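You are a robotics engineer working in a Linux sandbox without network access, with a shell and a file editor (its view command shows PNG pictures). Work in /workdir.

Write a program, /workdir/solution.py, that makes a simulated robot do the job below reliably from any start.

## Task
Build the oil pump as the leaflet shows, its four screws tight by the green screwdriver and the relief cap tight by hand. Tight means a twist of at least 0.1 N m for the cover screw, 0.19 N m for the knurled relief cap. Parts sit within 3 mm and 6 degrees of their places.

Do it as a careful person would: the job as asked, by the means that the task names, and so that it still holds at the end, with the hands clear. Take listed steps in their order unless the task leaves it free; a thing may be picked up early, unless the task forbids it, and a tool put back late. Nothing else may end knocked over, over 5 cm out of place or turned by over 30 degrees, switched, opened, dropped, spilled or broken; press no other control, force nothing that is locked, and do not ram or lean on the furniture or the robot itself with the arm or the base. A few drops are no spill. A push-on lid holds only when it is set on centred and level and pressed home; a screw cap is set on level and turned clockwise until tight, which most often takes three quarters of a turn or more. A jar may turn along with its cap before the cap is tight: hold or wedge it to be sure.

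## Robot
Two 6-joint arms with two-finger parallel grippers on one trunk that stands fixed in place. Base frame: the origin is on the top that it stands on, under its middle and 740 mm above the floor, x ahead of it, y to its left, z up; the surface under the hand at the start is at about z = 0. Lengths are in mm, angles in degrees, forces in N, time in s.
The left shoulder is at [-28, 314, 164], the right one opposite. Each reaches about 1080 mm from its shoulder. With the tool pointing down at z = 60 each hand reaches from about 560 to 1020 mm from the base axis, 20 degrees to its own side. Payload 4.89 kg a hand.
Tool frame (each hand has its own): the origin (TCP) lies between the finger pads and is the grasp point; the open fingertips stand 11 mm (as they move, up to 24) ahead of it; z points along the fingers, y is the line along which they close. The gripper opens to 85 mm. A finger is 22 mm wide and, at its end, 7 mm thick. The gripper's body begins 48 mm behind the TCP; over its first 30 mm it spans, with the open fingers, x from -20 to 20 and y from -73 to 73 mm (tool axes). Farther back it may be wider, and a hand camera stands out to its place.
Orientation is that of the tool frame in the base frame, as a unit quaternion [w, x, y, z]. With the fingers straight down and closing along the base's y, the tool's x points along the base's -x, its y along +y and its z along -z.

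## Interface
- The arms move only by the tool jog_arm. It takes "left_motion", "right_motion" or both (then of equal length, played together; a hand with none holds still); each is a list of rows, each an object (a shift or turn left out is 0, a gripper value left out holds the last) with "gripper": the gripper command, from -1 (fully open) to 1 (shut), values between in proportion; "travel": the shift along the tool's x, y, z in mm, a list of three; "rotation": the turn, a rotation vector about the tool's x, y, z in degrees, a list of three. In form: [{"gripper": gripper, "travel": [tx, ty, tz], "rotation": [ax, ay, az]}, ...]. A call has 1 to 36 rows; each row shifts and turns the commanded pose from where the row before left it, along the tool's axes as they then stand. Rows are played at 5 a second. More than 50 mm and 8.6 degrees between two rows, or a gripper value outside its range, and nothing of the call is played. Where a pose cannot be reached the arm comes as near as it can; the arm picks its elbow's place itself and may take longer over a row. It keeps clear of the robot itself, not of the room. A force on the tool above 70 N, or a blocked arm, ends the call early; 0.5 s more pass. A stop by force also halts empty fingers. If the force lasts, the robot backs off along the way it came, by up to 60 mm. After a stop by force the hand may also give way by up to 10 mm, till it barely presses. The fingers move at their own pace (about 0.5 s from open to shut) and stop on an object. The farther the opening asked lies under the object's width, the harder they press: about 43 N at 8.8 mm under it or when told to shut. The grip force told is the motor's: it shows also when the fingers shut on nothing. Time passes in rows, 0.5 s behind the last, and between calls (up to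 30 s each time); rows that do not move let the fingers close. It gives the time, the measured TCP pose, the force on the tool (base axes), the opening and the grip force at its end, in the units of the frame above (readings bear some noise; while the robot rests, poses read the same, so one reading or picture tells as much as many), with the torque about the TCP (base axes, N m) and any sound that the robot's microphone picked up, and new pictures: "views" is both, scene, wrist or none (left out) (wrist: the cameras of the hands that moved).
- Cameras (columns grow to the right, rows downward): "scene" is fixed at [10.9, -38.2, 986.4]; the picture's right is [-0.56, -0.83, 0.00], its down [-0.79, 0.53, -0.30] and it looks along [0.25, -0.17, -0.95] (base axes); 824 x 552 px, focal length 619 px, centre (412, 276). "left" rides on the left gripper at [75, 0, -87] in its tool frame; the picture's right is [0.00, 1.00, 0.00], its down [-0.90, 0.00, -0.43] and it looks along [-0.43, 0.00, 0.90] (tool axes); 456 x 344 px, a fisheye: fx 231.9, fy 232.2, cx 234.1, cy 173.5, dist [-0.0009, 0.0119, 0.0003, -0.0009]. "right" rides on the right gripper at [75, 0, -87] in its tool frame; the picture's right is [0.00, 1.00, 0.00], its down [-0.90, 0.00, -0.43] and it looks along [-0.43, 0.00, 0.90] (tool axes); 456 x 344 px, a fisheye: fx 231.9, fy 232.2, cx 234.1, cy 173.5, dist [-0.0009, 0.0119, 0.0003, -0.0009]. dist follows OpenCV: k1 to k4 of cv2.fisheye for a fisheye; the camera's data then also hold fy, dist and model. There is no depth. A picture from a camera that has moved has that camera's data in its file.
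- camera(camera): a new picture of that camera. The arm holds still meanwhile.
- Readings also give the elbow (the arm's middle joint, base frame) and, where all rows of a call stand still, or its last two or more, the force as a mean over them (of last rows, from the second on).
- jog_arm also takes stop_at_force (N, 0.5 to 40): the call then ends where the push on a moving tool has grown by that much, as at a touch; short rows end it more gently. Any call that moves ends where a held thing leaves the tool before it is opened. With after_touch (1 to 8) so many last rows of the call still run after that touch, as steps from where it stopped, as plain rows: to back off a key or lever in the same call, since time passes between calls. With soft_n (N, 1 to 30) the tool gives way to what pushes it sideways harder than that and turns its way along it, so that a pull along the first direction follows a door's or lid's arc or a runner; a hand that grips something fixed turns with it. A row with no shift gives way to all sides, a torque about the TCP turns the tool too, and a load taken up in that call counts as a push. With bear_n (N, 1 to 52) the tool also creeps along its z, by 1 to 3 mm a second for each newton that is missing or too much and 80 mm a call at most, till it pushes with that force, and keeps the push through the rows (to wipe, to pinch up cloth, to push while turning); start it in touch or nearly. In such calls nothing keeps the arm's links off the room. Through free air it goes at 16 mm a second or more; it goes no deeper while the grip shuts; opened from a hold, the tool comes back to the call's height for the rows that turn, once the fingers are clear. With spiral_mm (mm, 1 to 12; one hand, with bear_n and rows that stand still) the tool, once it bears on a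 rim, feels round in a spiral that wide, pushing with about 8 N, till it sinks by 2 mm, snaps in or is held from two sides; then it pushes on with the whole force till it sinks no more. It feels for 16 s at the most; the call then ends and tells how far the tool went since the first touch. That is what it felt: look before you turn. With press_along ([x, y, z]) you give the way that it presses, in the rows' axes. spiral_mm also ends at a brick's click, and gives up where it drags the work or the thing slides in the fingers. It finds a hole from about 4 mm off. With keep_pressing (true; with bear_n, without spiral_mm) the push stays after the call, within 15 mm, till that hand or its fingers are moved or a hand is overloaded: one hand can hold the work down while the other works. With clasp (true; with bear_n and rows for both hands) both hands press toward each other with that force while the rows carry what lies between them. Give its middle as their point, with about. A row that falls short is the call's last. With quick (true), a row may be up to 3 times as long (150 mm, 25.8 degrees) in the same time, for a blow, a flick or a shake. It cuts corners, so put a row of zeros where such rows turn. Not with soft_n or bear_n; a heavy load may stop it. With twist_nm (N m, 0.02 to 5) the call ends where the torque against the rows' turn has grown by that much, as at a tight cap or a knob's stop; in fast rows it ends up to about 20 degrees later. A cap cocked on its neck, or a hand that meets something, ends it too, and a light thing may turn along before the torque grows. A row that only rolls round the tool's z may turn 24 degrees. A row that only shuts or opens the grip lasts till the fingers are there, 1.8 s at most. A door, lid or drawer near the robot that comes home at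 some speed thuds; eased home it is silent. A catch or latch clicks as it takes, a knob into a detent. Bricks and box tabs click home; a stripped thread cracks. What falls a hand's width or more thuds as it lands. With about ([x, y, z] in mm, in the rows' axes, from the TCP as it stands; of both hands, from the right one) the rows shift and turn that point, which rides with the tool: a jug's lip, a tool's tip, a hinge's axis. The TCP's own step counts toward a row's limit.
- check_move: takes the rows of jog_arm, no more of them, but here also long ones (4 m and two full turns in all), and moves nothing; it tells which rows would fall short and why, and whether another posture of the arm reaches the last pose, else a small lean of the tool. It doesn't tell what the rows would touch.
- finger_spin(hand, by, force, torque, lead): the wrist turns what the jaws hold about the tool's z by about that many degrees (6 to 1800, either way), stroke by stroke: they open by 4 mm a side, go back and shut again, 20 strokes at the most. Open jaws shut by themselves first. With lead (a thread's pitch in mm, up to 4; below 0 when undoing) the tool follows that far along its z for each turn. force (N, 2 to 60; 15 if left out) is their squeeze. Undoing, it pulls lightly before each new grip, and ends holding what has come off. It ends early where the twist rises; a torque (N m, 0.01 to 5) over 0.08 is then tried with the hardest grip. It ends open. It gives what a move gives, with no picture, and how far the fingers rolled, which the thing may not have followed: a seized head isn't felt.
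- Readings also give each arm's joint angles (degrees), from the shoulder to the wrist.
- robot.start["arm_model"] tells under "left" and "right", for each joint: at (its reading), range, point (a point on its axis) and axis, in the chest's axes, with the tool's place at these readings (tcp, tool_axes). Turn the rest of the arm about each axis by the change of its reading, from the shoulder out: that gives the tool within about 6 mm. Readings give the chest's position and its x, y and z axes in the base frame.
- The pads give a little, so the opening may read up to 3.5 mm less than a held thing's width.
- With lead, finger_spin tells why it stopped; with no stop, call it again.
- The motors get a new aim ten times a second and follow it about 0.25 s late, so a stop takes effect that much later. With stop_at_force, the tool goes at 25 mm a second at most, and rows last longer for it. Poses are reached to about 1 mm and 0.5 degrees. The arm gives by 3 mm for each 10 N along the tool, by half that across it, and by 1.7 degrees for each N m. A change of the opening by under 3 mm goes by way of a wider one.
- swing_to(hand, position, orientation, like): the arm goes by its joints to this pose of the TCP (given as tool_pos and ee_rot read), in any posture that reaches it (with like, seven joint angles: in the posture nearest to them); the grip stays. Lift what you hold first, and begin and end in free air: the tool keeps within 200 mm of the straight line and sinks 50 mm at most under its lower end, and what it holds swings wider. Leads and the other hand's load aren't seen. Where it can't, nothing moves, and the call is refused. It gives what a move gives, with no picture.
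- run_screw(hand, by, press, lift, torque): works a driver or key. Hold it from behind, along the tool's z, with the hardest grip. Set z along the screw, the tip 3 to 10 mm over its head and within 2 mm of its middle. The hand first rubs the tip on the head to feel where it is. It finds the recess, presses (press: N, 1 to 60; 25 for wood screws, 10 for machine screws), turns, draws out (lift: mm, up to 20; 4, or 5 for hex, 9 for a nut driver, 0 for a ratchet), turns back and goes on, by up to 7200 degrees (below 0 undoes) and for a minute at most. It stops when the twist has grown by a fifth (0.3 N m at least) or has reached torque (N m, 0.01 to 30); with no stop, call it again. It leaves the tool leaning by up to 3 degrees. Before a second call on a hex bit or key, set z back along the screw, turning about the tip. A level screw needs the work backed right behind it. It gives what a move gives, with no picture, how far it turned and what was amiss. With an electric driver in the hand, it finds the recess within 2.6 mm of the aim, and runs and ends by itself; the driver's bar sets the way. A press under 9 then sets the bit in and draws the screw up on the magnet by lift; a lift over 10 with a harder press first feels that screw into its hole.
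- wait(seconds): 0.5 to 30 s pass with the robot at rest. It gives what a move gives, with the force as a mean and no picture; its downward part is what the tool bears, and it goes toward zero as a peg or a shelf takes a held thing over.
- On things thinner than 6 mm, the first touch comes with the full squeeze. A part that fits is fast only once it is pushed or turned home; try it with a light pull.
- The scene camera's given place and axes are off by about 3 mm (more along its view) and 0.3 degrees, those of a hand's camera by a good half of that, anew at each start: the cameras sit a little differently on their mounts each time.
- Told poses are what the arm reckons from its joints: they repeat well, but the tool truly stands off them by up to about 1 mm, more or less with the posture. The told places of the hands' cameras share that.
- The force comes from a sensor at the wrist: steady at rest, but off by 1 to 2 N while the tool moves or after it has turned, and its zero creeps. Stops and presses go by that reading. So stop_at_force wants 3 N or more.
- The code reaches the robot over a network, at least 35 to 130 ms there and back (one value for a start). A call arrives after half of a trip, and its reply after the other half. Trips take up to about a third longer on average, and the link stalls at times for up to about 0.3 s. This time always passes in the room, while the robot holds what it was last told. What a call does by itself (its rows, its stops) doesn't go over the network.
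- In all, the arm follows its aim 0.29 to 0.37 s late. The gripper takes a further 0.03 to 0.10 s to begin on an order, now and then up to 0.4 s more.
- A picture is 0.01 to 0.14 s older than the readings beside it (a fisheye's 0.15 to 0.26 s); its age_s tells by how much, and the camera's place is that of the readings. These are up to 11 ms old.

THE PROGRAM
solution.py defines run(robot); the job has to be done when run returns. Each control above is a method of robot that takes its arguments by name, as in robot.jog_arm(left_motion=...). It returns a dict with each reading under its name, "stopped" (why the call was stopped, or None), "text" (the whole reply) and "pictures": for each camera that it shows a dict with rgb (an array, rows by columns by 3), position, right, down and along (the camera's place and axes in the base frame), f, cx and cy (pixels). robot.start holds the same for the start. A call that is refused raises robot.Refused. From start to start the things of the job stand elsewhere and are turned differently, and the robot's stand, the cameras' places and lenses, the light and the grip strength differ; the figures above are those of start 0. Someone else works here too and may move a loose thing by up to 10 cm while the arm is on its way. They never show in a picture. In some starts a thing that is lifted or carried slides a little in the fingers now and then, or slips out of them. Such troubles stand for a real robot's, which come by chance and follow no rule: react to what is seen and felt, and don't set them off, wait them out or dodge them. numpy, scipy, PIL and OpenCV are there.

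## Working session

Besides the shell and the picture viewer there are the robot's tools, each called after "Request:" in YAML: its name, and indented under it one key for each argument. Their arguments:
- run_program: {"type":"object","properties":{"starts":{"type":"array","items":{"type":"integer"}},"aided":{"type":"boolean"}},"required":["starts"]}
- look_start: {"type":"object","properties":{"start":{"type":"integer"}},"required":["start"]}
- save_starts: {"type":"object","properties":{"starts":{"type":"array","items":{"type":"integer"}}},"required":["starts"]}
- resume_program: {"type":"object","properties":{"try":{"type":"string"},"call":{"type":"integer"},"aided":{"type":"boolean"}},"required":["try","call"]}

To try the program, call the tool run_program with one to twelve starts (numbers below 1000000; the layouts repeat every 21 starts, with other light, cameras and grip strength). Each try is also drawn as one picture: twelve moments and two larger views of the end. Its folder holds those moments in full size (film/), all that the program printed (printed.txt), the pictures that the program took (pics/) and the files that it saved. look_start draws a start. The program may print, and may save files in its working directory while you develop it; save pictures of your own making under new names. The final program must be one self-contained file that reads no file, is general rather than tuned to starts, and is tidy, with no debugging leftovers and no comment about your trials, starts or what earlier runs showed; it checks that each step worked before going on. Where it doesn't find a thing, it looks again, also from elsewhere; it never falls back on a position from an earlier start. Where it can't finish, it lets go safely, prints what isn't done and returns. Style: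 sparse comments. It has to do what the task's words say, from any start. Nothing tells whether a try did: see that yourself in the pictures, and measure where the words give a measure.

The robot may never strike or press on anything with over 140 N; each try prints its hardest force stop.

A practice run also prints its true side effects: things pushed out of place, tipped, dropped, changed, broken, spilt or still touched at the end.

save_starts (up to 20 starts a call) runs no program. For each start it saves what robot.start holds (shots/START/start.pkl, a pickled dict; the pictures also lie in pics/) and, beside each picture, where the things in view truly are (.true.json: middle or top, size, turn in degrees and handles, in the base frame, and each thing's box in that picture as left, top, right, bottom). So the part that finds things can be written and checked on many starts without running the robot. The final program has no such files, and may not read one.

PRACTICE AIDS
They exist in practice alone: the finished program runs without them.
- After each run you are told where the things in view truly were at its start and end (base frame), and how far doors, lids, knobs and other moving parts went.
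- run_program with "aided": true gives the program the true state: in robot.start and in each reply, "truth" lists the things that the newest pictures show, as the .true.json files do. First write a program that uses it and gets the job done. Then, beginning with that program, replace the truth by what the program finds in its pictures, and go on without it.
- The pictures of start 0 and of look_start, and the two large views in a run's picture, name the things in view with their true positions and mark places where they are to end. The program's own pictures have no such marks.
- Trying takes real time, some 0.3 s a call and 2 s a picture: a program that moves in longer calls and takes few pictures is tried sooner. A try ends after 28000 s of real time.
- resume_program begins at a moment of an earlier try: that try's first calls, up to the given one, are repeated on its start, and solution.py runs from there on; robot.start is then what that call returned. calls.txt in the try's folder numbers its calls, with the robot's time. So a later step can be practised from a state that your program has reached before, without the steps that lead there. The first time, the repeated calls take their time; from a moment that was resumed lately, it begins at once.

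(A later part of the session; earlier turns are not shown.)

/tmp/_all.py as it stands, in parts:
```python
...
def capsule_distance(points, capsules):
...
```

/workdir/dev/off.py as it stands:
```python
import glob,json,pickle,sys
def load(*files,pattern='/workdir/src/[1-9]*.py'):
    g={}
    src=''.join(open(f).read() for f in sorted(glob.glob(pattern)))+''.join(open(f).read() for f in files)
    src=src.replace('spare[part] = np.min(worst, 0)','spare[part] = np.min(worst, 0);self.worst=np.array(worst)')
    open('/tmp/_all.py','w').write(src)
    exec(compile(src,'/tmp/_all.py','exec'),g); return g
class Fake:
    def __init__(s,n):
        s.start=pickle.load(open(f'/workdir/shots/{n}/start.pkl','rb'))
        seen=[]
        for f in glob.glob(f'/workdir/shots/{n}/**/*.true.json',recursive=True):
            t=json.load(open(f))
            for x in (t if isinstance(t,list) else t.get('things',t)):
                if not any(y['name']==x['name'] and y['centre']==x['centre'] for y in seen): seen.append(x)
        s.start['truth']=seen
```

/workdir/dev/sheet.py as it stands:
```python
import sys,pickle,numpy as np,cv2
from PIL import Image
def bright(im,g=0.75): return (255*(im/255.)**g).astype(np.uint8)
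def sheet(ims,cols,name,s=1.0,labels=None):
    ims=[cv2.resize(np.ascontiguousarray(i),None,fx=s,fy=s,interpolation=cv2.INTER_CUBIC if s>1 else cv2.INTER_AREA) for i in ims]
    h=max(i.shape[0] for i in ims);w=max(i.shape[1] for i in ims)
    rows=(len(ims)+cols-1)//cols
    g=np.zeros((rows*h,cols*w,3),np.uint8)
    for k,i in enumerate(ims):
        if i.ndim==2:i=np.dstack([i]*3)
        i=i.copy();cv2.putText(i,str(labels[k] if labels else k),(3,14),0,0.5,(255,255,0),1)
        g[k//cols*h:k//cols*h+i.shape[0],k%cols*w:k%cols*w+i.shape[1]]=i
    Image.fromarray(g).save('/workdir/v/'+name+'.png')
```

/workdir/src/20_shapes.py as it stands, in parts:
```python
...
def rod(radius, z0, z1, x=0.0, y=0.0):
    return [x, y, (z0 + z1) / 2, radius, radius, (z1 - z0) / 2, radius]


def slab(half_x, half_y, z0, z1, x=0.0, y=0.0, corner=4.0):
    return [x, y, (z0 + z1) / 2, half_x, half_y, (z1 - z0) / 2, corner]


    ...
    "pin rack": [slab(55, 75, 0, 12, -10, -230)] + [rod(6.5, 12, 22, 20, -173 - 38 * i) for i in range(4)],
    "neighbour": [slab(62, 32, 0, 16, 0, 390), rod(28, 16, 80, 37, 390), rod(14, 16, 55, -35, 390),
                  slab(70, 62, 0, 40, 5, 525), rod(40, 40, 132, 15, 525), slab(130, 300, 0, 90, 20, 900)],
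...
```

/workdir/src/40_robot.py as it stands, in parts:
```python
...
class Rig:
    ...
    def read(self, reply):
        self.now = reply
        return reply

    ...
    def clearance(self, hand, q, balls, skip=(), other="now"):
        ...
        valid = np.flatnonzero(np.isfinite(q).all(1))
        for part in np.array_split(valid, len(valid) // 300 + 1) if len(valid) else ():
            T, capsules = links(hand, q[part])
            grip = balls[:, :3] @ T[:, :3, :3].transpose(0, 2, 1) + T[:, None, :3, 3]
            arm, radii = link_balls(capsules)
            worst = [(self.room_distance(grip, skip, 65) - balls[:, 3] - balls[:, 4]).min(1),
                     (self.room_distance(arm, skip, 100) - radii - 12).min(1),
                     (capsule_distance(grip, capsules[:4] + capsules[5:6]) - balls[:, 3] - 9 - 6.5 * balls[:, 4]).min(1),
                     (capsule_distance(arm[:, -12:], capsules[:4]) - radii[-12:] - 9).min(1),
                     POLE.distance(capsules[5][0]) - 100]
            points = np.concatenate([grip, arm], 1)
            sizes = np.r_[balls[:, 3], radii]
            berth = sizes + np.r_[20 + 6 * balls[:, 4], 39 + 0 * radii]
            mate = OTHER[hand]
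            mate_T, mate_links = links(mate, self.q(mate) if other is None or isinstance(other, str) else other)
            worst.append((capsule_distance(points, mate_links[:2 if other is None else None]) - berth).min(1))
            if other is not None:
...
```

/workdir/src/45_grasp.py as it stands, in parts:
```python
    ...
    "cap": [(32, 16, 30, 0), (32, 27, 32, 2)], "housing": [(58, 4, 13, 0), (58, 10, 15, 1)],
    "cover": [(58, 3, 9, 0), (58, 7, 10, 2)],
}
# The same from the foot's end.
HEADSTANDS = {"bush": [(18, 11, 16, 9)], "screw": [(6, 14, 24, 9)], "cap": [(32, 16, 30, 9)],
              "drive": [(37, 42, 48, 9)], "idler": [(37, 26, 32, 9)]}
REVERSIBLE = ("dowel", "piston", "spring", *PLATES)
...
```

```bash
cd /workdir; cat src/70_driver.py src/75_run.py; cat dev/log.py; cat dev/dry.py; cat dev/lg.py
```

```text
# ---------------------------------------------------------------- the screwdriver

def side_grip(from_tip, width, depth):
    return pose((depth - fingertip(width), 0, from_tip), np.column_stack([Z, -Y, X]))


# The right hand lifts the driver by its handle; the left holds it by the collar while the right changes its grip.
HANDLE_GRIP = side_grip(170, 33, 10)
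COLLAR_GRIP = turn(Z, 90) @ side_grip(114, 25, 8) @ turn(Z, 180)
REAR_GRIP = shift(z=148 + fingertip(33)) @ DOWN @ turn(Z, 180)
GAUGE_POSE = COLLAR_GRIP @ shift(x=35, z=-55)
BACK_OFF = shift(z=-85)
MEETINGS = [shift(x, y, z) @ turn(Z, 186) for z in (190, 230) for x in (280, 250) for y in (-300, -260)]
HEAD_LOOSE, HEAD_TIGHT = 67.5, 61.7


def held_from_behind(rig):
    return rig.load["right"] and abs(rig.load["right"][1][2, 2]) > 0.7


def fetch_driver(rig):
    driver = max(known(rig, "driver"), key=lambda t: t.quality)
    rolls = np.array([turn(Z, a) for a in (0, 8, -8, 16, -16)])
    picks = driver.T @ rolls @ HANDLE_GRIP
    for opening in (50, 43):
        spare = access(rig, "right", picks, 33, opening, driver, rise=CRUISE + 6)
        if spare.max() > 0.8:
            cost = np.where(spare > 0.8, 3 / (1 + np.abs(spare)) + mistrust(rig, "right", picks) + 0.2 * np.arange(5), 99)
            try:
                return take(rig, Move(0, driver, "right", 33, opening, HANDLE_GRIP, rolls[cost.argmin()], None))
            finally:
                if rig.load["right"] and rig.driver_home is None:
                    rig.driver_home = driver.T
    detour = plan_clearing(rig, driver)
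    if detour:
        take(rig, detour)
        set_down(rig, detour.hand, detour.goal)
    raise Setback("the driver cannot be reached")


def go_to_meeting(rig):
    """Holds the driver upright, with the right hand, where both hands can get at it."""
    meetings, driver = np.array(MEETINGS), rig.load["right"][0]
    poses = {"right": [HANDLE_GRIP, HANDLE_GRIP @ BACK_OFF, REAR_GRIP, REAR_GRIP @ BACK_OFF],
             "left": [COLLAR_GRIP, COLLAR_GRIP @ BACK_OFF, GAUGE_POSE]}
    checks = {h: [(meetings @ G, rig.hand_balls(h, 60, (driver, inv(G)))) for G in poses[h]] for h in HANDS}
    spare = np.minimum(*(spare_room(rig, h, checks[h]) for h in HANDS))
    rig.meeting = meetings[np.minimum(spare, 15).argmax()]
    rig.go("right", rig.meeting @ inv(rig.load["right"][1]))


def sight_driver(rig, hand):
    """Corrects the driver's pose in the other hand by a picture from this one."""
    holder = OTHER[hand]
    view, driver = unmasked(snap(rig, hand)), carried(rig, holder)
    if not holding(rig, holder):
        raise Setback("the driver has slipped out")
    others = [fingers(rig, side) for side in HANDS]
    pivot = rig.tool(holder) @ shift(z=fingertip(rig.gap(holder)) - 12)
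    steps = list(itertools.product(range(-8, 9, 2), range(-12, 13, 2), np.arange(-9, 9.1, 1)))
    moves = np.array([pivot @ shift(x, 0, z) @ turn(Y, a) @ inv(pivot) for x, z, a in steps])
    driver.T = moves[np.argmax(support(driver, view, moves, others) - 0.003 * norm(np.array(steps)))] @ driver.T
    fit_edges(driver, [view], [2, 0.01, 2, 0.01, 2, 0.01], others, pivot)
    rig.load[holder] = driver, inv(rig.tool(holder)) @ driver.T


def face_driver(rig, hand, grip, opening):
    """Brings an empty hand to where it can go in for that grip, while the other one holds still."""
    T = carried(rig, OTHER[hand]).T @ grip @ BACK_OFF
    rig.set_opening(hand, opening)
    if norm((T - rig.tool(hand))[:3, 3]) < 70 and norm(rotvec(inv(T) @ rig.tool(hand))) < 15:
        rig.glide(hand, T)
    elif not rig.travel(hand, joints(hand, T)[0], 400):
        raise Setback("no free way to the driver")
    if grip is not REAR_GRIP:
        sight_driver(rig, hand)


def hand_over(rig, hand, grip, width):
    """The hand takes the driver from the other one."""
    giver = OTHER[hand]
    face_driver(rig, hand, grip, width + 27)
    driver = rig.load[giver][0]
    try:
        rig.glide(hand, driver.T @ grip @ shift(z=-65), 10)
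        if sink(rig, hand, driver.T @ grip, 4):
            raise Setback("the fingers met the driver")
        grasp(rig, hand, driver, grip, width)
    except Setback:
        giver = hand
        raise
    finally:
        rig.load[giver] = None
        rig.set_opening(giver, 60)
        rig.line(giver, rig.aim[giver] @ BACK_OFF, 15)
    rig.glide(hand, rig.meeting @ inv(rig.load[hand][1]), 10)


def roll_to(rig, hand, roll):
    way = roll - rig.q(hand)[5]
    rig.run_to(hand, [rig.aim[hand] @ turn(Z, a) for a in np.linspace(0, way, int(abs(way) / 8) + 2)[1:]])


def gauge_tip(rig):
    """Measures how the driver sits in the right hand, turning it before the left camera; tells if it sits true."""
    face_driver(rig, "left", COLLAR_GRIP, 85)
    driver, held = rig.load["right"]
    rig.glide("left", driver.T @ GAUGE_POSE)
    facing, shots = rig.q("right")[5], []
    for roll in (-135, -45, 45, 135):
        roll_to(rig, "right", roll)
        shots.append((unmasked(snap(rig, "left")), rig.tool("right")))
    roll_to(rig, "right", facing)
    shaft = Thing("driver", pose(), SHAPES["driver"][:3])
    for width in (5, 4, 3, 2, 2, 2):
        fits = []
        for view, tool in shots:
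            shaft.T = tool @ held
            fit_edges(shaft, [view], [3, 3, 3, 2, 2, 0.01], frame=shaft.T, widths=(width, width, 2, 1.5, 1.2, 1))
            off = inv(held) @ inv(tool) @ shaft.T
            fits.append([*off[:3, 3], *rotvec(off)])
        held = held @ nudge(np.mean(fits, 0) * [1.5, 1.5, 1, 1.5, 1.5, 0])
    rig.load["right"] = driver, held
    tip = (REAR_GRIP @ held)[:3, 3]
    return norm(tip[:2]) < 3.5 and abs(tip[2]) < 6


def wield_driver(rig):
    """Gets the driver into the right hand, held true from behind, and learns where its tip is."""
    if not any(rig.load.values()):
        fetch_driver(rig)
    if rig.load["right"]:
        go_to_meeting(rig)
    true = held_from_behind(rig) and gauge_tip(rig)
    for _ in range(2):
        if not true:
            if rig.load["right"]:
                hand_over(rig, "left", COLLAR_GRIP, 25)
            hand_over(rig, "right", REAR_GRIP, 33)
            true = gauge_tip(rig)
    rig.park("left")


def return_driver(rig):
    if held_from_behind(rig):
        go_to_meeting(rig)
        hand_over(rig, "left", COLLAR_GRIP, 25)
    if rig.load["left"]:
        hand_over(rig, "right", HANDLE_GRIP, 33)
        sight_driver(rig, "left")
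        rig.park("left")
    if not rig.load["right"]:
        fetch_driver(rig)
    set_down(rig, "right", rig.driver_home)
    driver, home = known(rig, "driver")[0], Thing("driver", rig.driver_home)
    return norm(driver.middle - home.middle) < 30 and angle(driver.axis, home.axis) < 18


def screwing_pose(rig, tip):
    """The most upright tool pose that puts the driver's tip there and leaves the arm room to turn and sway."""
    def leaning(lean):
        return np.array([turn(Z, a) @ turn(Y, lean) @ turn(Z, -a) for a in range(0, 360, 30 if lean else 360)])

    rolls = np.array([turn(Z, a) @ DOWN @ pose(-rig.load["right"][1][:3, 3]) for a in range(0, 360, 20)])
    options = []
    for lean in (0, 1.5, 2.5, 3.5, 4.5):
        for L in leaning(lean):
            q = joints("right", pose(tip) @ L @ leaning(1.5)[::2, None] @ rolls)
            spare = np.sort(rig.clearance("right", q, gripper_balls(33), other=None).reshape(-1, len(rolls)))[:, 2].min()
            options.append((min(spare, 3) - lean + 0.01 * spare, L))
        if max(worth for worth, _ in options) >= 3 - lean:
            break
    tools = pose(tip) @ max(options, key=lambda option: option[0])[1] @ rolls
    return tools[np.nan_to_num(np.abs(joints("right", tools)[:, 5] + 10), nan=999).argmin()]


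def tighten_screw(rig, x, y, attempt):
    def tip():
        return carry(inv(station), carried(rig, "right").T[:3, 3]) - [x, y, 0]

    wield_driver(rig)
    head = np.array([x, y, HEAD_LOOSE])
    T = screwing_pose(rig, carry(rig.station, head))
    station = sight_station(rig, hover(rig, "right", T @ rig.load["right"][1]))
    aside = carry(turn(Z, 120 * attempt), 1.0 * X) * (attempt > 1)
    T = pose(carry(station, head) - carry(rig.station, head) + aside) @ T
    if not sink(rig, "right", shift(z=12) @ T, 4):
        sink(rig, "right", shift(z=-10) @ T, 1.2, 4)
    stopped = "the bit has missed the head"
    if HEAD_TIGHT - 2.5 < tip()[2] < HEAD_LOOSE + 6:
        rig.line("right", shift(z=tip()[2] - HEAD_LOOSE + 6) @ T, 3)
        for _ in range(6):
            stopped = rig.work("right", rig.robot.run_screw(hand="right", by=3600, press=10, lift=4, torque=0.25))["stopped"]
            if stopped or norm(tip()[:2]) > 7:
                break
    home = abs(tip()[2] - HEAD_TIGHT) < 2.2 and norm(tip()[:2]) < 8
    withdraw(rig, "right")
    if not (home and "twist" in (stopped or "")):
        raise Setback("the screw is not known to be tight: " + (stopped or "the driver has shifted"))
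    return True


# ---------------------------------------------------------------- the job

def find_station(rig):
    pictures = rig.robot.start["pictures"]
    views = [View(rig, pictures[name], name if name in HANDS else None) for name in pictures]
    rig.station, plain = guess_station(views)
    for hand in HANDS * 2:
        if plain < 1500:
            rig.glide(hand, shift(z=60) @ rig.aim[hand] @ turn(Z, -40))
            views.append(snap(rig, hand))
            rig.station, plain = guess_station(views)
    rig.things[2:] = [Thing(kind, rig.station) for kind in ("base", "gear rack", "pin rack", "neighbour")]
    rig.things += [Thing("leaflet", rig.station @ shift(*at) @ LEAN) for at in ((185, -25), (227.5, 525))]
    rough = rig.station
    calibrate(rig, [view for hand in HANDS for view in look_round(rig, carry(rough, [0, 0, 28]), 200, 4, hands=[hand])])
    for thing in rig.things[2:]:
        thing.T = rig.station @ inv(rough) @ thing.T
    survey(rig)
    return True


def steps():
    """The job as (name, action) pairs; an action takes the rig and the attempt's number, and tells if it is done."""
    def fitting(seats):
        return [(f"fit the {s.kind} at ({s.x}, {s.y})", lambda rig, _, s=s: install(rig, s)) for s in seats]

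    screws = [(f"tighten the screw at {xy}", lambda rig, n, xy=xy: tighten_screw(rig, *xy, n)) for xy in SCREW_SEATS]
    return ([("find the pump base and the parts", lambda rig, _: find_station(rig))] + fitting(PUMP) + screws
            + [("put the screwdriver back", lambda rig, _: return_driver(rig))] + fitting(VALVE)
            + [("tighten the cap", lambda rig, _: tighten_cap(rig))])


def persist(rig, action, tries=10):
    """Repeats an action until it is done, tidying up after each setback."""
    upset = False
    for attempt in range(tries):
        try:
            if upset:
                tidy_up(rig)
                upset = False
            if action(rig, attempt):
                return True
        except (Setback, rig.robot.Refused) as trouble:
            print("setback:", trouble)
            upset = True
    return False


def stand_down(rig, _):
    tidy_up(rig)
    if any(rig.load.values()):
        return_driver(rig)
    for hand in HANDS:
        rig.park(hand)
    return True


def run(robot):
    rig, todo = Rig(robot), steps()
    while todo and persist(rig, todo[0][1]):
        todo.pop(0)
    persist(rig, stand_down, 3)
    print("not done: " + "; ".join(name for name, _ in todo) if todo else "the pump is built")


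import re,pickle,time,sys,traceback,zlib
np.set_printoptions(precision=1,suppress=True,linewidth=220)
NAMES={'dowel pin':'dowel','gear housing':'housing','long-shafted drive gear':'drive','black idler gear':'idler','pump cover':'cover','bronze bush':'bush','relief piston':'piston','relief spring':'spring','cover screw':'screw','knurled relief cap':'cap','green cross screwdriver':'driver'}
LOG=[];T00=time.time();RIG=[]
def state(rig):
    return dict(now={k:v for k,v in rig.now.items() if k not in('pictures','truth')},station=rig.station,mount=dict(rig.mount),opening=dict(rig.opening),aim=dict(rig.aim),
      things=[(t.kind,t.T.copy(),t.built,getattr(t,'quality',0)) for t in rig.things],home=rig.driver_home,call=NC[0],
      load={h:l and (rig.things.index(l[0]) if l[0] in rig.things else -1,l[1].copy()) for h,l in rig.load.items()})
def snap(rig,hand):
    rig.read(rig.robot.wait(seconds=0.5)); o=rig.robot.camera(camera=hand); p=o['pictures'][hand]; rig.truth=o.get('truth')
    tag=sys._getframe(1).f_code.co_name
    if tag=='look': tag='/'.join(f.name for f in traceback.extract_stack()[-6:-3] if not f.name.startswith(('<','w')))
    with open('log.pkl','ab') as f: pickle.dump(dict(pic=p,hand=hand,truth=rig.truth,tag=tag,**state(rig)),f)
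    LOG.append(tag)
    return View(rig,p,hand)
def true_of(rig,kind,near):
    c=[t for t in (getattr(rig,'truth',None) or []) if NAMES.get(t['name'])==kind]
    if not c: return 'unseen'
    t=min(c,key=lambda t:norm(t['centre']-near)); return 'true-belief %s tilt %s'%(t['centre']-near,t['tilt'])
def note(rig,*a):
    with open('trace.txt','a') as f: print('[%d p%d c%d]'%(rig.now['time'],len(LOG),NC[0]),*a,file=f)
_print=print
def print(*a,**k):
    if RIG and not k:
        STREAK[0]+=1
        if STREAK[0]>6: raise KeyboardInterrupt
    if RIG and not k: note(RIG[0],'!!',*a); a=('[%d]'%RIG[0].now['time'],)+tuple(str(x)[:110] for x in a)
    _print(*a,**k)
NC=[0];STREAK=[0]
_persist=persist
def persist(*a,**k):
    STREAK[0]=0;return _persist(*a,**k)
def traced(name,after=None,before=None):
    f=globals()[name]
    def w(*a,**k):
        if before: before(*a,**k)
        r=f(*a,**k)
        if after: after(r,*a,**k)
        return r
    globals()[name]=w
def count_calls(robot):
    for n in('jog_arm','camera','wait','run_screw','finger_spin','swing_to','check_move'):
        def mk(f):
            def g(*a,**k): NC[0]+=1; return f(*a,**k)
            return g
        setattr(robot,n,mk(getattr(robot,n)))
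_init=Rig.__init__
def _i(self,robot):
    if hasattr(robot,'jog_arm'): count_calls(robot)
    _init(self,robot); RIG[:]=[self]
Rig.__init__=_i
def extra(rig):
    out=[l for l in rig.now['text'].split('\n') if not l.startswith(('left','right','chest','time','stops so','head pan'))]
    return '; '.join(re.sub(r'stopped in row (\d+) \(\w+ hand\)',r'row \1',l).split('; the commanded')[0].replace('the force on the tool changed by as much as was asked','touch') for l in out)
def rel(rig,p): return carry(inv(rig.station),p)
def load_at(rig,h): return rel(rig,(rig.tool(h)@rig.load[h][1])[:3,3]) if rig.load[h] else 'tool %s'%rel(rig,rig.tool(h)[:3,3])
def held6(rig,h,g):
    o=g@rig.load[h][1]; return o[:3,3],rotvec(o)
def held_off(rig,h):
    if not rig.load[h]: return ''
    return min((held6(rig,h,g) for g in(HANDLE_GRIP,COLLAR_GRIP,REAR_GRIP)),key=lambda o:norm(o[0]))
traced('take',before=lambda rig,m:note(rig,'TAKE',m.part.kind,rel(rig,m.part.middle),'tilt %d'%angle(m.part.axis,Z),m.hand,'cost %.1f w%d/%d pitch %d'%(m.cost,m.width,m.opening,angle(m.grip[:3,2],-Z)),'to',m.goal is not None and rel(rig,m.goal[:3,3]),m.goal is not None and int(angle(m.goal[:3,2],Z))))
traced('still_there',lambda r,rig,v,p:note(rig,'  there',r,true_of(rig,p.kind,p.middle)))
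traced('grasp',lambda r,rig,h,p,g,w:note(rig,'  gap',rig.gap(h),'off',(rig.load[h][1]@g)[:3,3]))
traced('hover',lambda r,rig,h,g:note(rig,'  hover',rig.load[h][0].kind,'gap',rig.gap(h),true_of(rig,rig.load[h][0].kind,rig.load[h][0].middle)))
traced('sight_station',lambda r,rig,v:note(rig,'  station',(inv(rig.station)@r)[:3,3]))
traced('sink',lambda r,rig,h,T,*a,**k:(r or rig.load[h] and a[0]<1.3) and note(rig,'  sink',load_at(rig,h),extra(rig)))
traced('bear',lambda r,rig,h,*a,**k:note(rig,'  bear',a,k,load_at(rig,h),extra(rig)))
traced('stands_proud',lambda r,rig,p,*a:note(rig,'  proud',p.kind,'%.1f'%r))
traced('install',lambda r,rig,s:r and note(rig,'DONE',s.kind))
traced('search',lambda r,rig,p,reach:note(rig,'searched',rel(rig,p),reach,[(t.kind,rel(rig,t.middle).round().tolist(),int(angle(t.axis,Z)),round(float(t.quality),2)) for t in loose(rig) if t.found==rig.now['time']]))
traced('survey',lambda r,rig:note(rig,'survey',rig.station[:3,3],'extra',dict(collections.Counter(t.kind for t in rig.things if t.kind in COUNTS)-collections.Counter(COUNTS)),'missing',dict(collections.Counter(COUNTS)-collections.Counter(t.kind for t in rig.things)),'real %d'%(time.time()-T00)))
traced('sight_driver',lambda r,rig,h:note(rig,'  sighted by',h,held_off(rig,OTHER[h]),true_of(rig,'driver',rig.load[OTHER[h]][0].middle)))
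traced('hand_over',lambda r,rig,h,*a:note(rig,'HANDED to',h,held_off(rig,h),rig.gap(h)))
traced('gauge_tip',lambda r,rig:note(rig,'GAUGED',r,held_off(rig,'right')))
traced('screwing_pose',lambda r,rig,tip:note(rig,'SCREW',rel(rig,tip),'lean %.1f'%angle(r[:3,2],-Z),joints('right',r)[0]))
traced('tighten_screw',lambda r,rig,*a:note(rig,'TIGHT',a))
traced('return_driver',lambda r,rig:note(rig,'RETURNED',r))
traced('tighten_cap',lambda r,rig:note(rig,'CAP',r))
_work=Rig.work
def _w(self,h,reply):
    _work(self,h,reply); note(self,'  work',load_at(self,h),'lean %.1f q6 %d gap %.1f'%(angle(self.tool(h)[:3,2],-Z),self.q(h)[5],self.gap(h)),extra(self)); return reply
Rig.work=_w
_follow=Rig.follow
def _f(self,h,path):
    ok=_follow(self,h,path)
    if not ok: note(self,'BALKED',h,extra(self),self.q(h),np.round(path[-1]),self.q(OTHER[h]))
    return ok
Rig.follow=_f
_run=run
def run(robot):
    try: _run(robot)
    except KeyboardInterrupt: _print('aborted')
    except Exception: _print(traceback.format_exc()[-900:])
    note(RIG[0],'END real %d'%(time.time()-T00))
"""kinematic dry run: no vision, no contact"""
import sys,os;sys.path.insert(0,'/workdir/dev')
from t_plan import *
import t_plan
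class Dry:
    class Refused(Exception): pass
    def __init__(s,start):
        s.start=start;s.now={k:v for k,v in start.items() if k not in('pictures','truth')};s.now['stopped']=None;s.now['text']='';s.width={h:0 for h in HANDS}
        r=Rig(s);s.T={h:r.tool(h) for h in HANDS};s.calls=0
    def reply(s,dt=0.5):
        s.now=dict(s.now);s.now['time']+=dt;s.calls+=1;return s.now
    def jog_arm(s,left_motion=None,right_motion=None,**k):
        h,rows=('left',left_motion) if left_motion else('right',right_motion)
        s.now=dict(s.now);s.now['stopped']=None
        for row in rows:
            T=s.T[h]@pose(row['travel'])@turn(row['rotation']);q=joints(h,T)[0]
            if not np.isfinite(q).all(): print('UNREACHABLE',h,T[:3,3],s.now[h+'_joint angles']);break
            s.T[h]=T;s.now[h+'_joint angles']=list(np.insert(q,2,0))
        x,y,z,w=Rotation.from_matrix(s.T[h][:3,:3]).as_quat();s.now[h+'_ee_rot']=[w,x,y,z];s.now[h+'_tool_pos']=list(s.T[h][:3,3])
        s.now[h+'_finger_gap']=max((1-rows[-1]['gripper'])*42.5,s.width[h] if rows[-1]['gripper']>.99 else 0)
        return s.reply(.5+.2*len(rows))
    def run_screw(s,**k):
        s.jog_arm(right_motion=[dict(gripper=1,travel=[0,0,6],rotation=[0,0,0])]);return dict(s.reply(),stopped='the twist has grown',text='turned: 1900')
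    def finger_spin(s,**k): return dict(s.reply(),stopped='the twist has grown',text='fingers rolled: 1000')
G=g
def dry(n,edit=None,which=lambda name:True):
    r0=scene(n);rob=Dry(r0.robot.start);r=Rig(rob);r.station=r0.station;r.things=r0.things
    for t in r.things: t.quality=.7;t.found=0
    if edit: edit(r)
    og=G['grasp']
    def gr(rig,h,p,grip,w): rob.width[h]=w;og(rig,h,p,grip,w)
    ot=G['take'];out=[]
    def tk(rig,m):
        if m.cost>3 : out.append('%s(%d) %s c%.1f w%d p%d->%d'%(m.part.kind,angle(m.part.axis,Z),m.hand[0],m.cost,m.width,angle(m.grip[:3,2],-Z),angle(m.goal[:3,2],Z)))
        ot(rig,m)
    osp=G['stands_proud'];osc=G['screwing_pose']
    def sp(rig,part,*a):
        v=osp(rig,part,*a)
        if v==0: out.append('nofeel '+part.kind)
        return 0
    def sc(rig,tip):
        T=osc(rig,tip)
        if angle(T[:3,2],-Z)>.5: out.append('lean %.1f'%angle(T[:3,2],-Z))
        return T
    def rec(rig,part,*a): part.T=shift(z=-lowest(part))@part.T
    osk=G['sink']
    def sk(rig,h,T,*a,**k):
        if h=='right' and held_from_behind(rig) and rig.load[h][0].kind=='driver': T=shift(z=max(0,61.5-(T@rig.load[h][1])[2,3]))@T
        return osk(rig,h,T,*a,**k)
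    patch=dict(sink=sk,grasp=gr,take=tk,stands_proud=sp,screwing_pose=sc,snap=lambda rig,h:None,still_there=lambda *a:True,fit_edges=lambda *a,**k:None,unmasked=lambda v:v,support=lambda t,v,m,o:np.zeros(len(m)),recover=rec,survey=lambda rig:None)
    old={k:G[k] for k in patch};G.update(patch);t0=time.time()
    try:
        for name,act in steps()[1:]:
            if not which(name): continue
            if name.startswith('fit') and not any(t.kind==name.split()[2] for t in loose(r)):
                s=act.__defaults__[0];t=Thing(s.kind,r.station@shift(s.x,s.y,s.z));t.built=True;r.things.append(t);continue
            if not persist(r,act,6): out.append('FAILED '+name)
        persist(r,stand_down,2)
    finally: G.update(old)
    print(n,'cpu %d sim %d calls %d'%(time.time()-t0,r.now['time'],rob.calls),out,flush=True)
    return r
if __name__=='__main__':
    for n in map(int,sys.argv[1:]): dry(n)
import sys,time,pickle,glob;sys.path.insert(0,'/workdir/dev')
from data import *
g=load('/workdir/dev/exp.py');globals().update(g);np.set_printoptions(precision=1,suppress=True,linewidth=200)
cv2.setNumThreads(1)
def log(run):
    out=[]
    with open(f'/workdir/runs/{run}/log.pkl','rb') as f:
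        while True:
            try: out.append(pickle.load(f))
            except EOFError: return out
def rig_of(l):
    r=Rig(Still(l['now']));r.station=l['station'];r.mount=l['mount'];r.things=[];r.opening=l['opening'];r.aim=l['aim']
    for k,T,b,q in l['things']:
        t=Thing(k,T);t.built=b;t.quality=q;t.found=0;r.things.append(t)
    r.load={h:x and (r.things[x[0]],x[1]) for h,x in l['load'].items()}
    return r
def view_of(l,r=None):
    r=r or rig_of(l);v=View(r,l['pic'],l['hand']);v.raw=l['pic']['rgb'];v.truth=l['truth'];v.tag=l['tag'];return v
def true_near(l,kind,p):
    c=[t for t in truth_things(l['truth'] or []) if t.kind==kind]
    return min(c,key=lambda t:norm(t.middle-p)) if c else None
```

```bash
cd /workdir; cut -c1-230 runs/028_start9/trace.txt | head -150
```

```text
[74 p10 c38] BALKED right  [ -6.4 -47.6 137.6  76.1 116.3 112.5] [ -4. -47. 138.  77. 117. 120.] [  42.8   27.5   91.8  109.6   61.6 -109.5]
[242 p37 c130] survey [ 300.3 -187.2   -0.6] extra {'dowel': 2, 'piston': 1} missing {} real 311
[242 p37 c130] TAKE dowel [ -39.5 -172.4   24.5] tilt 0 left cost 1.2 w8/24 pitch 0 to [ 0.  45.  16.5] 0
[290 p38 c138]   there True true-belief [-0.4 -0.4  1.1] tilt 0
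[296 p38 c141]   gap 7.9 off [-0.3  0.  -1.2]
[300 p38 c144] !! setback: stopped on the way: stopped in row 2 (left hand): the held thing left the tool; the commanded pose is now the measured one
[339 p44 c163] searched [ -36.6 -164.8  100.8] 130 [('dowel', [-39.0, -211.0, 24.0], 0, 0.33), ('screw', [20.0, -249.0, 24.0], 0, 0.43), ('idler', [-105.0, -59.0, 26.0], 0, 0.41), ('screw', [-93.0, -119.0, 21.0], 0, 0.59), ('dowel
[339 p44 c163] TAKE dowel [ -39.5 -210.6   24.5] tilt 0 left cost 1.1 w8/24 pitch 0 to [ 0.  45.  16.5] 0
[363 p45 c169]   there True true-belief [-0.4 -0.2  1.1] tilt 0
[368 p45 c172]   gap 7.9 off [-0.4  0.   0.1]
[375 p46 c177]   hover dowel gap 7.9 true-belief [ 0.  -0.1 -0.4] tilt 0
[375 p46 c177]   station [-0.  -0.1 -0. ]
[382 p46 c180]   sink [-0.5 45.1 27.3] row 7: touch
[384 p46 c181]   bear (11,) {} [-0.5 45.2 16.4] 
[385 p46 c182]   sink [-0.2 45.2 16.4] 
[396 p46 c189]   sink tool [ 0.6 44.5 80.5] row 15: touch
[398 p46 c191]   proud dowel -1.4
[398 p46 c191] DONE dowel
[398 p46 c191] TAKE dowel [ -99.2 -194.1    4.5] tilt 89 left cost 24.5 w8/17 pitch 77 to [  74.3 -153.2    4.5] 89
[416 p47 c196]   there True true-belief [-1.1  0.1  0.1] tilt 90
[449 p50 c212] searched [ -99.2 -193.9    4.5] 45 []
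[449 p50 c212] !! setback: the fingers did not shut on the dowel
[452 p50 c214] TAKE bush [  2.6 311.4  10.6] tilt 0 right cost 2.2 w25/41 pitch 0 to [-150.   180.     0.6] 0
[471 p51 c219]   there True true-belief [-0.   0.6  0. ] tilt 0
[477 p51 c222]   gap 25.6 off [ 0.1  0.  -0.6]
[483 p52 c227]   hover bush gap 25.6 true-belief [ 0.5  0.9 -0.1] tilt 0
[492 p52 c229]   sink [-149.5  180.6    0.6] row 15: touch
[516 p55 c244] searched [-149.5  180.6   10.6] 45 [('bush', [-149.0, 181.0, 11.0], 0, 0.8)]
[516 p55 c244] TAKE dowel [ 55.7 424.7  10.7] tilt 84 right cost 11.8 w8/17 pitch 59 to [-130.   240.     0.6] 0
[535 p56 c250]   there True true-belief [ -56.4 -379.4   26.9] tilt 0
[541 p56 c252]   sink tool [ 86.5 421.7  39.2] row 9: touch
[558 p59 c265] searched [ 55.8 424.6  10.7] 45 [('dowel', [74.0, 407.0, 5.0], 89, 0.54)]
[558 p59 c265] !! setback: the fingers met something beside the dowel
[719 p86 c351] survey [ 300.3 -187.2   -0.6] extra {} missing {} real 881
[719 p86 c351] !! setback: the dowel cannot be reached
[719 p86 c351] TAKE dowel [-110.8 -261.5    4.5] tilt 89 left cost 24.8 w8/17 pitch 77 to [  69.5 -140.     4.5] 89
[764 p87 c357]   there True true-belief [-1.4  0.7  0.1] tilt 90
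[771 p87 c360]   gap 7.9 off [-0.1  0.   0.2]
[777 p88 c365]   hover dowel gap 7.9 true-belief [-0.9 -0.   0.5] tilt 90
[785 p88 c367]   sink [  69.2 -139.9    4.1] row 15: touch
[813 p91 c381] searched [  89.6 -139.8    4.2] 45 [('dowel', [89.0, -139.0, 5.0], 90, 0.88)]
[813 p91 c381] TAKE dowel [  88.9 -138.9    4.5] tilt 90 right cost 23.9 w8/17 pitch 77 to [ 69.5 -20.    4.5] 89
[824 p92 c386]   there True true-belief [ 0.8 -0.9  0.1] tilt 90
[830 p92 c389]   gap 7.9 off [-0.   0.   0.5]
[836 p93 c394]   hover dowel gap 7.9 true-belief [ 0.3  0.3 -0.2] tilt 90
[844 p93 c396]   sink [ 69.8 -19.6   4.1] row 15: touch
[863 p96 c410] searched [ 90.4 -19.5   4.2] 45 [('dowel', [91.0, -20.0, 5.0], 89, 0.91)]
[863 p96 c410] TAKE dowel [ 90.9 -20.1   4.5] tilt 89 right cost 12.8 w8/17 pitch 68 to [130.   80.    0.6] 0
[876 p97 c415]   there True true-belief [-0.1  0.1  0.1] tilt 90
[883 p97 c418]   gap 7.9 off [-0.2  0.   0.3]
[892 p98 c424]   hover dowel gap 7.9 true-belief [0.5 0.3 1.2] tilt 1
[900 p98 c426]   sink [130.7  80.7  -0.2] row 16: touch
[924 p101 c442] searched [130.8  80.7  20.3] 45 [('cap', [85.0, 41.0, 20.0], 0, 0.64)]
[948 p106 c457] searched [130.8  80.7  20.3] 130 [('cover', [124.0, 151.0, 7.0], 0, 0.87), ('cap', [85.0, 41.0, 20.0], 0, 0.69), ('screw', [147.0, -50.0, 21.0], 0, 0.87)]
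[1110 p135 c548] survey [ 300.3 -187.2   -0.6] extra {} missing {} real 1328
[1110 p135 c548] END real 1330
```

```bash
cd /workdir; cut -c1-230 runs/028_start5/trace.txt | tail -130; cat dev/t_plan.py; cat dev/data.py
```

```text
[480 p49 c243]   gap 38.0 off [-0.2  0.   0.1]
[486 p50 c248]   hover idler gap 38.0 true-belief [ 0.2 -0.1 -0. ] tilt 90
[494 p50 c250]   sink [126.4 204.4  18.3] row 15: touch
[515 p53 c265] searched [130.8 179.2  18.3] 45 [('idler', [131.0, 180.0, 18.0], 89, 0.63)]
[515 p53 c265] TAKE idler [130.6 179.7  18.2] tilt 89 right cost 4.2 w12/28 pitch 36 to [ -0.  -16.   17.5] 0
[529 p54 c272]   there True true-belief [ 0.6  0.2 -0.6] tilt 90
[536 p54 c275]   gap 12.0 off [-0.4  0.   0.7]
[547 p55 c281]   hover idler gap 12.0 true-belief [-0.2 -0.5 -0.6] tilt 1
[547 p55 c281]   station [-0.3 -0.4  0. ]
[557 p55 c284]   sink [ -0.4 -16.8  17. ] row 19: touch
[569 p55 c291]   sink tool [  0.3 -15.7  91.6] row 15: touch
[571 p55 c293]   proud idler -1.4
[571 p55 c293] DONE idler
[571 p55 c293] TAKE cover [106.7  43.3   5.6] tilt 0 right cost 1.9 w58/74 pitch 0 to [-0.  0. 46.] 0
[578 p56 c298]   there True true-belief [ 0.7 -0.4 -0. ] tilt 0
[584 p56 c301]   gap 58.0 off [ 0.6 -0.  -0.4]
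[592 p57 c307]   hover cover gap 58.0 true-belief [-0.1 -0.4  0. ] tilt 0
[592 p57 c307]   station [-0.4 -0.5  0. ]
[605 p57 c311]   sink [-0.8  0.1 45.9] row 1: touch
[616 p57 c318]   sink tool [ 0.2 -0.1 78.7] row 14: touch
[618 p57 c320]   proud cover -0.6
[618 p57 c320] DONE cover
[618 p57 c320] TAKE bush [118.  282.4   9.6] tilt 0 right cost 1.2 w25/41 pitch 0 to [ 0. 16. 47.] 0
[627 p58 c326]   there True true-belief [ 1.1 -1.   0. ] tilt 0
[634 p58 c329]   gap 25.3 off [-0.1  0.   0.8]
[641 p59 c334]   hover bush gap 25.3 true-belief [ 0.2 -0.7  0. ] tilt 1
[641 p59 c334]   station [-0.6 -0.6  0. ]
[652 p59 c337]   sink [-0.1 15.5 46.9] row 36: touch
[663 p59 c344]   sink tool [ 0.2 15.6 90.5] row 15: touch
[665 p59 c346]   proud bush -1.1
[665 p59 c346] DONE bush
[665 p59 c346] TAKE bush [-127.2  177.5    9.6] tilt 0 left cost 5.2 w25/41 pitch 23 to [  0. -16.  47.] 0
[682 p60 c352]   there True true-belief [-0.8 -1.1  0. ] tilt 0
[688 p60 c355]   gap 23.9 off [ 0.8  0.  -0.4]
[691 p60 c357] !! setback: a straight move ended early: stopped in row 6 (left hand): the held thing left the tool; the commanded pose is now the measured one
[744 p67 c385] searched [-125.8  178.9   81.5] 130 [('bush', [-118.0, 162.0, 11.0], 72, 0.68)]
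[744 p67 c385] TAKE bush [-118.2  161.7   11.2] tilt 72 left cost 14.9 w25/41 pitch 88 to [128.3 169.4   8.1] 72
[766 p68 c392]   there True true-belief [-0.9 -0.2 -0.5] tilt 75
[773 p68 c395]   gap 24.4 off [ 0.2  0.  -0.1]
[779 p69 c400]   hover bush gap 23.9 true-belief [-0.9 -0.7  0.2] tilt 75
[788 p69 c402]   sink [128.3 168.4   8. ] row 17: touch
[814 p72 c416] searched [129.9 159.1  11.1] 45 [('bush', [129.0, 159.0, 11.0], 72, 0.73)]
[814 p72 c416] TAKE bush [128.7 159.2  11.1] tilt 72 right cost 5.3 w25/34 pitch 12 to [130.  160.   -0.4] 0
[834 p73 c423]   there True true-belief [ 0.5 -0.2 -0.5] tilt 74
[842 p73 c426]   gap 23.9 off [-0.5  0.   0.7]
[851 p74 c432]   hover bush gap 23.9 true-belief [ 0.  -0.6 -0.7] tilt 2
[860 p74 c434]   sink [131.  160.5   0.4] row 15: touch
[879 p77 c448] searched [131.  160.4  10.4] 45 [('bush', [130.0, 160.0, 10.0], 0, 0.76)]
[879 p77 c448] TAKE bush [130.3 160.5   9.6] tilt 0 right cost 1.0 w25/41 pitch 0 to [  0. -16.  47.] 0
[887 p78 c453]   there True true-belief [ 1.2 -1.   0. ] tilt 0
[893 p78 c456]   gap 23.9 off [-1.   0.   0.1]
[899 p79 c461]   hover bush gap 23.9 true-belief [-0.5 -0.3 -0.4] tilt 0
[899 p79 c461]   station [-0.3 -0.5 -0. ]
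[909 p79 c464]   sink [  0.1 -16.6  46.6] row 22: touch
[919 p79 c471]   sink tool [ -0.1 -16.2  90.6] row 14: touch
[922 p79 c473]   proud bush -1.0
[922 p79 c473] DONE bush
[922 p79 c473] TAKE screw [  72.6 -147.1   19.6] tilt 0 right cost 1.0 w11/27 pitch 0 to [20. 43. 28.] 0
[929 p80 c478]   there True true-belief [ 0.8 -1.2 -0. ] tilt 0
[934 p80 c481]   gap 10.8 off [0.1 0.  0.2]
[940 p81 c486]   hover screw gap 10.8 true-belief [ 0.4 -0.6 -0. ] tilt 1
[940 p81 c486]   station [-0.3 -0.2  0. ]
[951 p81 c489]   sink [19.7 42.4 26.8] row 30: touch
[962 p81 c496]   sink tool [20.3 42.9 90.8] row 15: touch
[964 p81 c498]   proud screw -1.0
[964 p81 c498] DONE screw
[964 p81 c498] TAKE screw [  87.8 -215.4   19.6] tilt 0 right cost 1.0 w11/27 pitch 0 to [-20. -43.  28.] 0
[972 p82 c503]   there True true-belief [ 1.6 -0.9 -0. ] tilt 0
[978 p82 c506]   gap 10.8 off [0.4 0.  1.1]
[984 p83 c511]   hover screw gap 10.8 true-belief [0.7 0.1 0.1] tilt 2
[984 p83 c511]   station [-0.2 -0.4 -0. ]
[995 p83 c514]   sink [-21.  -43.8  26.6] row 30: touch
[1006 p83 c521]   sink tool [-19.4 -43.   90.8] row 15: touch
[1008 p83 c523]   proud screw -1.0
[1008 p83 c523] DONE screw
[1008 p83 c523] TAKE screw [  19.1 -210.7   24. ] tilt 0 right cost 2.7 w11/27 pitch 0 to [-20.  43.  33.] 0
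[1015 p84 c528]   there True true-belief [ 0.3 -0.5 -0.4] tilt 0
[1020 p84 c531]   gap 10.3 off [-0.1  0.  -0.2]
[1027 p85 c536]   hover screw gap 10.3 true-belief [ 0.5 -0.2 -0.7] tilt 1
[1027 p85 c536]   station [-0.4 -0.4  0. ]
[1036 p85 c539]   sink [-20.4  42.7  32. ] 
[1047 p85 c546]   sink tool [-20.2  42.6  90.6] row 15: touch
[1049 p85 c548]   proud screw -1.2
[1049 p85 c548] DONE screw
[1049 p85 c548] TAKE screw [ 102.9 -358.1   19.6] tilt 0 right cost 4.4 w11/27 pitch 24 to [ 20. -43.  33.] 0
[1059 p86 c554]   there True true-belief [ 0.7 -0.2 -0. ] tilt 0
[1064 p86 c557]   gap 10.8 off [0.5 0.  0.1]
[1071 p87 c562]   hover screw gap 10.8 true-belief [ 1.  -0.4  0.3] tilt 3
[1071 p87 c562]   station [-0.4 -0.2  0. ]
[1081 p87 c565]   sink [ 19.6 -44.4  33. ] 
[1093 p87 c572]   sink tool [ 20.2 -43.3  90.7] row 13: touch
[1095 p87 c574]   proud screw -1.1
[1095 p87 c574] DONE screw
[1095 p87 c574] TAKE driver [ 149.3 -230.2   13.7] tilt 86 right cost 0.0 w33/50 pitch 90 to False False
[1101 p88 c579]   there True true-belief [ 0.2 -3.3  0.9] tilt 0
[1108 p88 c582]   gap 33.6 off [-0.4  0.  -0.6]
[1129 p89 c592]   sighted by left (array([ 0.9,  0. , -2.5]), array([-0. ,  0.2,  0. ])) true-belief [ 2.6  0.2 -0.4] tilt 87
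[1136 p89 c595]   gap 23.9 off [0.4 0.  0.2]
[1141 p89 c598] HANDED to left (array([ 0. , -0. , -0.4]), array([-0.1,  0. , -0. ])) 23.9
[1153 p89 c603]   gap 33.1 off [0.8 0.  0.7]
[1157 p89 c606] HANDED to right (array([ 0.6,  0. , -0.7]), array([-0. ,  0.1,  0. ])) 33.1
[1161 p90 c610]   sighted by left (array([-0.2,  0. , -0.7]), array([ 0. ,  0.6, -0. ])) true-belief [ 2.7  0.1 -0.2] tilt 86
[1186 p94 c624] GAUGED True (array([1.4, 0.5, 0.5]), array([-0.1,  0.3,  0. ]))
[1192 p94 c625] SCREW [20.  43.  67.5] lean 0.0 [-35.7 -38.6 130.8  92.2  90.  -15.7]
[1195 p95 c628]   hover driver gap 33.1 true-belief [ 4. -1. -2.] tilt 86
[1195 p95 c628]   station [ 0.1 -0.4 -0. ]
[1201 p95 c630]   sink [19.7 42.3 66.5] row 14: touch
[1260 p95 c632]   work [18.  43.2 69.5] lean 0.2 q6 133 gap 33.1 turned: 472.0
[1311 p95 c633]   work [17.5 42.8 67.4] lean 0.6 q6 114 gap 33.1 turned: 907.0
[1338 p95 c634]   work [19.9 40.4 60.8] lean 1.3 q6 20 gap 33.1 turned: 457.0; stopped: the twist has grown
[1340 p95 c636] TIGHT (20, 43, 0)
[1351 p96 c641]   sighted by left (array([ 1.5,  0.5, -0. ]), array([-0.1,  0.1,  0. ])) true-belief [ 3.1  1.1 -2. ] tilt 87
[1376 p100 c655] GAUGED True (array([ 3.1, -0.2,  0.6]), array([-0.2, -0.1,  0. ]))
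[1382 p100 c656] SCREW [-20.  -43.   67.5] lean 0.0 [-59.2 -41.6 131.7  90.2  90.  -19.2]
[1385 p101 c659]   hover driver gap 33.1 true-belief [ 3.7 -2.3 -1.9] tilt 87
[1385 p101 c659]   station [ 0.2 -0.2 -0. ]
[1391 p101 c661]   sink [-20.1 -43.5  67. ] row 14: touch
[1448 p101 c663]   work [-20.2 -43.1  69.5] lean 1.2 q6 142 gap 33.1 turned: 621.0
[1495 p101 c664]   work [-21.  -42.7  67.9] lean 0.9 q6 126 gap 33.1 turned: 967.0
[1544 p101 c665]   work [-20.4 -43.8  60.6] lean 1.5 q6 -23 gap 32.9 turned: 824.0; stopped: the twist has grown
[1546 p101 c667] TIGHT (-20, -43, 0)
[1556 p102 c672]   sighted by left (array([ 1.5, -0.2,  0.5]), array([-0.2,  0.3,  0. ])) true-belief [ 2.5 -0.7 -1.4] tilt 87
[1561 p102 c674] !! setback: stopped on the way: stopped in row 11 (right hand): the held thing left the tool; the commanded pose is now the measured one
[1602 p108 c696] searched [-18.5 184.8 331.2] 130 [('driver', [-203.0, 264.0, 14.0], 86, 0.48)]
[1602 p108 c696] !! setback: the driver cannot be reached
[1602 p108 c696] !! setback: the driver cannot be reached
[1602 p108 c696] !! setback: the driver cannot be reached
[1602 p108 c696] !! setback: the driver cannot be reached
[1602 p108 c696] !! setback: the driver cannot be reached
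[1602 p108 c696] END real 1992
import sys;sys.path.insert(0,'/workdir/dev')
from vt import *
A={**{n:(300,-187) for n in (0,1,3,6,7,9,10,11,13,15,19)},**{n:(300,-487) for n in(2,4,5,17)},8:(300,-587),**ST}
SEQ=[('dowel',(0,45,16.5),16.5),('dowel',(0,-45,16.5),16.5),('housing',(0,0,28),30),('drive',(0,16,17.5),17.5),('idler',(0,-16,17.5),17.5),('cover',(0,0,46),47.5),('bush',(0,16,47),47),('bush',(0,-16,47),47)]+[('screw',(*xy,27.3),28) for xy in SCREW_SEATS]+[('piston',(0,-92,22),46),('spring',(0,-92,44),44),('cap',(0,-92,44.5),44.5)]
def scene(n):
    f=Fake(n);r=Rig(f);r.station=shift(*A[n])
    r.things+=[Thing(k,r.station) for k in('base','gear rack','pin rack','neighbour')]
    L=LEAF.get(n,(321,-20));r.things+=[Thing('leaflet',r.station@shift(L[0]-96.5,L[1])@LEAN),Thing('leaflet',r.station@shift(227.5,525)@LEAN)]
    if n in SETS: r.things+=[Thing(k,shift(*(A[n]-cal[n][0][:2,3]))@T) for k,T in pickle.load(open(f'/workdir/v/found{n}.pkl','rb'))]
    else:
        r.things+=truth_things(f.start['truth'])
        if not any(t.kind=='driver' for t in r.things): r.things.append(Thing('driver',r.station@shift(140,-340,3)@turn(Z,90)@turn(Y,86.5)))
    return r
if __name__=='__main__':
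  for n in map(int,sys.argv[1:]):
    r=scene(n);out=[];t0=time.time()
    for kind,xyz,rel in SEQ:
        c=[t for t in loose(r) if t.kind==kind]
        if not c: continue
        ms=[(plan_move(r,t,[r.station@shift(*xyz[:2],rel)]),t) for t in c]
        m,t=min(ms,key=lambda m:m[0].cost if m[0] else 999)
        if m is None or m.cost>2.6 : out.append('%s%s %s'%(kind,'' if upright(t) else '(%d)'%angle(t.axis,Z),'NONE' if m is None else '%s c%.1f w%d/%d p%d'%(m.hand[0],m.cost,m.width,m.opening,angle(m.place[1][:3,2],-Z))))
        t.T=r.station@shift(*xyz);t.built=True
    print(n,round(time.time()-t0),out,flush=True)
import pickle,sys,numpy as np
sys.path.insert(0,'/workdir/dev')
from sheet import *
from off import *
SETS={12:'020_start12',0:'021_start0',4:'021_start4',14:'021_start14',16:'021_start16',18:'021_start18',19:'021_start19'}
def data(n): return pickle.load(open(f'/workdir/runs/{SETS[n]}/data.pkl','rb'))
class Still:
    def __init__(s,now): s.start=now
def views_of(g,d,sel=lambda l:True,mount=None):
    out=[]
    for l in d['log']:
        if not sel(l): continue
        r=g['Rig'](Still(l['now']))
        if mount: r.mount=mount
        v=g['View'](r,l['pic'],l['hand']); v.raw=l["pic"]["rgb"]; v.tag=l['tag']; v.truth=l['truth']; v.now=l['now']; out.append(v)
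    return out
ST={12:(300,-387),0:(300,-187),4:(300,-487),14:(250,-587),16:(250,-487),18:(250,-437),19:(300,-187)}
def overlay(g,v,things,centre=None,half=60,s=4,others=()):
    c=v.project(np.array(centre if centre is not None else things[0].middle));x0,y0=np.round(c).astype(int)-half
    M=np.array([[s,0,(-x0+.5)*s-.5],[0,s,(-y0+.5)*s-.5]],float)
    im=cv2.warpAffine(bright(v.raw),M,(2*half*s,2*half*s),flags=cv2.INTER_CUBIC)
    for t in things:
        p,_=g['edges'](t,v.eye,others)
        for u in v.project(p)@M[:,:2].T+M[:,2]:
            cv2.circle(im,(int(round(u[0])),int(round(u[1]))),0 if s<3 else 1,(255,0,255),-1)
    return im
```

```bash
cd /workdir; cp -r src /tmp/src_028; python3 - <<'E'
import re
def sub(f,a,b,n=1):
    s=open(f).read(); assert s.count(a)==n,(f,a,s.count(a)); open(f,'w').write(s.replace(a,b))
sub('src/20_shapes.py','slab(62, 32, 0, 16, 0, 390), rod(28, 16, 80, 37, 390), rod(14, 16, 55, -35, 390),','slab(72, 38.5, 0, 16, 5, 390), rod(28, 16, 100, 37, 390), rod(15, 16, 62, -38, 390),')
# own arm
sub('src/40_robot.py','''                     (capsule_distance(arm[:, -12:]''','''                     (capsule_distance(grip, capsules[1:3]) - balls[:, 3] - 26).min(1),
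                     (capsule_distance(arm[:, -12:]''')
# driver grips
sub('src/45_grasp.py','''    "cover": [(58, 3, 9, 0), (58, 7, 10, 2)],
''','''    "cover": [(58, 3, 9, 0), (58, 7, 10, 2)], "driver": [(33, 145, 156, 0)],
''')
sub('src/45_grasp.py','''"idler": [(37, 26, 32, 9)]}''','''"idler": [(37, 26, 32, 9)], "driver": [(33, 40, 50, 0)]}''')
E
cat dev/off.py; cat /tmp/dbg3.py; ls dev
```

```text
import glob,json,pickle,sys
def load(*files,pattern='/workdir/src/[1-9]*.py'):
    g={}
    src=''.join(open(f).read() for f in sorted(glob.glob(pattern)))+''.join(open(f).read() for f in files)
    src=src.replace('spare[part] = np.min(worst, 0)','spare[part] = np.min(worst, 0);self.worst=np.array(worst)')
    open('/tmp/_all.py','w').write(src)
    exec(compile(src,'/tmp/_all.py','exec'),g); return g
class Fake:
    def __init__(s,n):
        s.start=pickle.load(open(f'/workdir/shots/{n}/start.pkl','rb'))
        seen=[]
        for f in glob.glob(f'/workdir/shots/{n}/**/*.true.json',recursive=True):
            t=json.load(open(f))
            for x in (t if isinstance(t,list) else t.get('things',t)):
                if not any(y['name']==x['name'] and y['centre']==x['centre'] for y in seen): seen.append(x)
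        s.start['truth']=seen
import sys;sys.path.insert(0,'/workdir/dev')
from dry import *
ot=Rig.travel;cnt=[0]
def tr(s,h,goal,tries):
    ok=ot(s,h,goal,tries)
    if not ok:
        s.clearance(h,goal,s.hand_balls(h));w=s.worst.ravel().copy() if np.isfinite(goal).all() else None;s.clearance(h,s.q(h),s.hand_balls(h))
        print('TRAVEL fail',h,s.q(h),'->',goal,'other',s.q(OTHER[h]),'\n  goal',w,'start',s.worst.ravel())
    return ok
Rig.travel=tr
og=Rig.go
def go(s,h,T,then=(),skip=()):
    try: return og(s,h,T,then,skip)
    except Setback:
        q=joints(h,np.array([T,*then]));s.clearance(h,q,s.hand_balls(h),skip,None)
        print('GO fail',h,sys._getframe(1).f_code.co_name,carry(inv(s.station),T[:3,3]),q,'\n',s.worst.T,'parks',len(list(s.park_for(h,q,s.hand_balls(h),skip))),s.load[h] and s.load[h][0].kind)
        cnt[0]+=1
        if cnt[0]>2: sys.exit()
        raise
Rig.go=go
tk=G['take']
def t2(rig,m):
    print('take',m.part.kind,carry(inv(rig.station),m.part.middle),int(angle(m.part.axis,Z)),m.hand,'%.1f'%m.cost,m.width,int(angle(m.grip[:3,2],-Z)),m.goal is not None and (carry(inv(rig.station),m.goal[:3,3]),int(angle(m.goal[:3,2],Z))));tk(rig,m)
G['take']=t2
dry(int(sys.argv[1]))
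__pycache__
data.py
dry.py
exp.py
fitself.py
k0.py
lg.py
lib0.py
log.py
off.py
sheet.py
t_cal.py
t_col.py
t_dims.py
t_find.py
t_near.py
t_ortho.py
t_plan.py
vis0.py
vt.py
```

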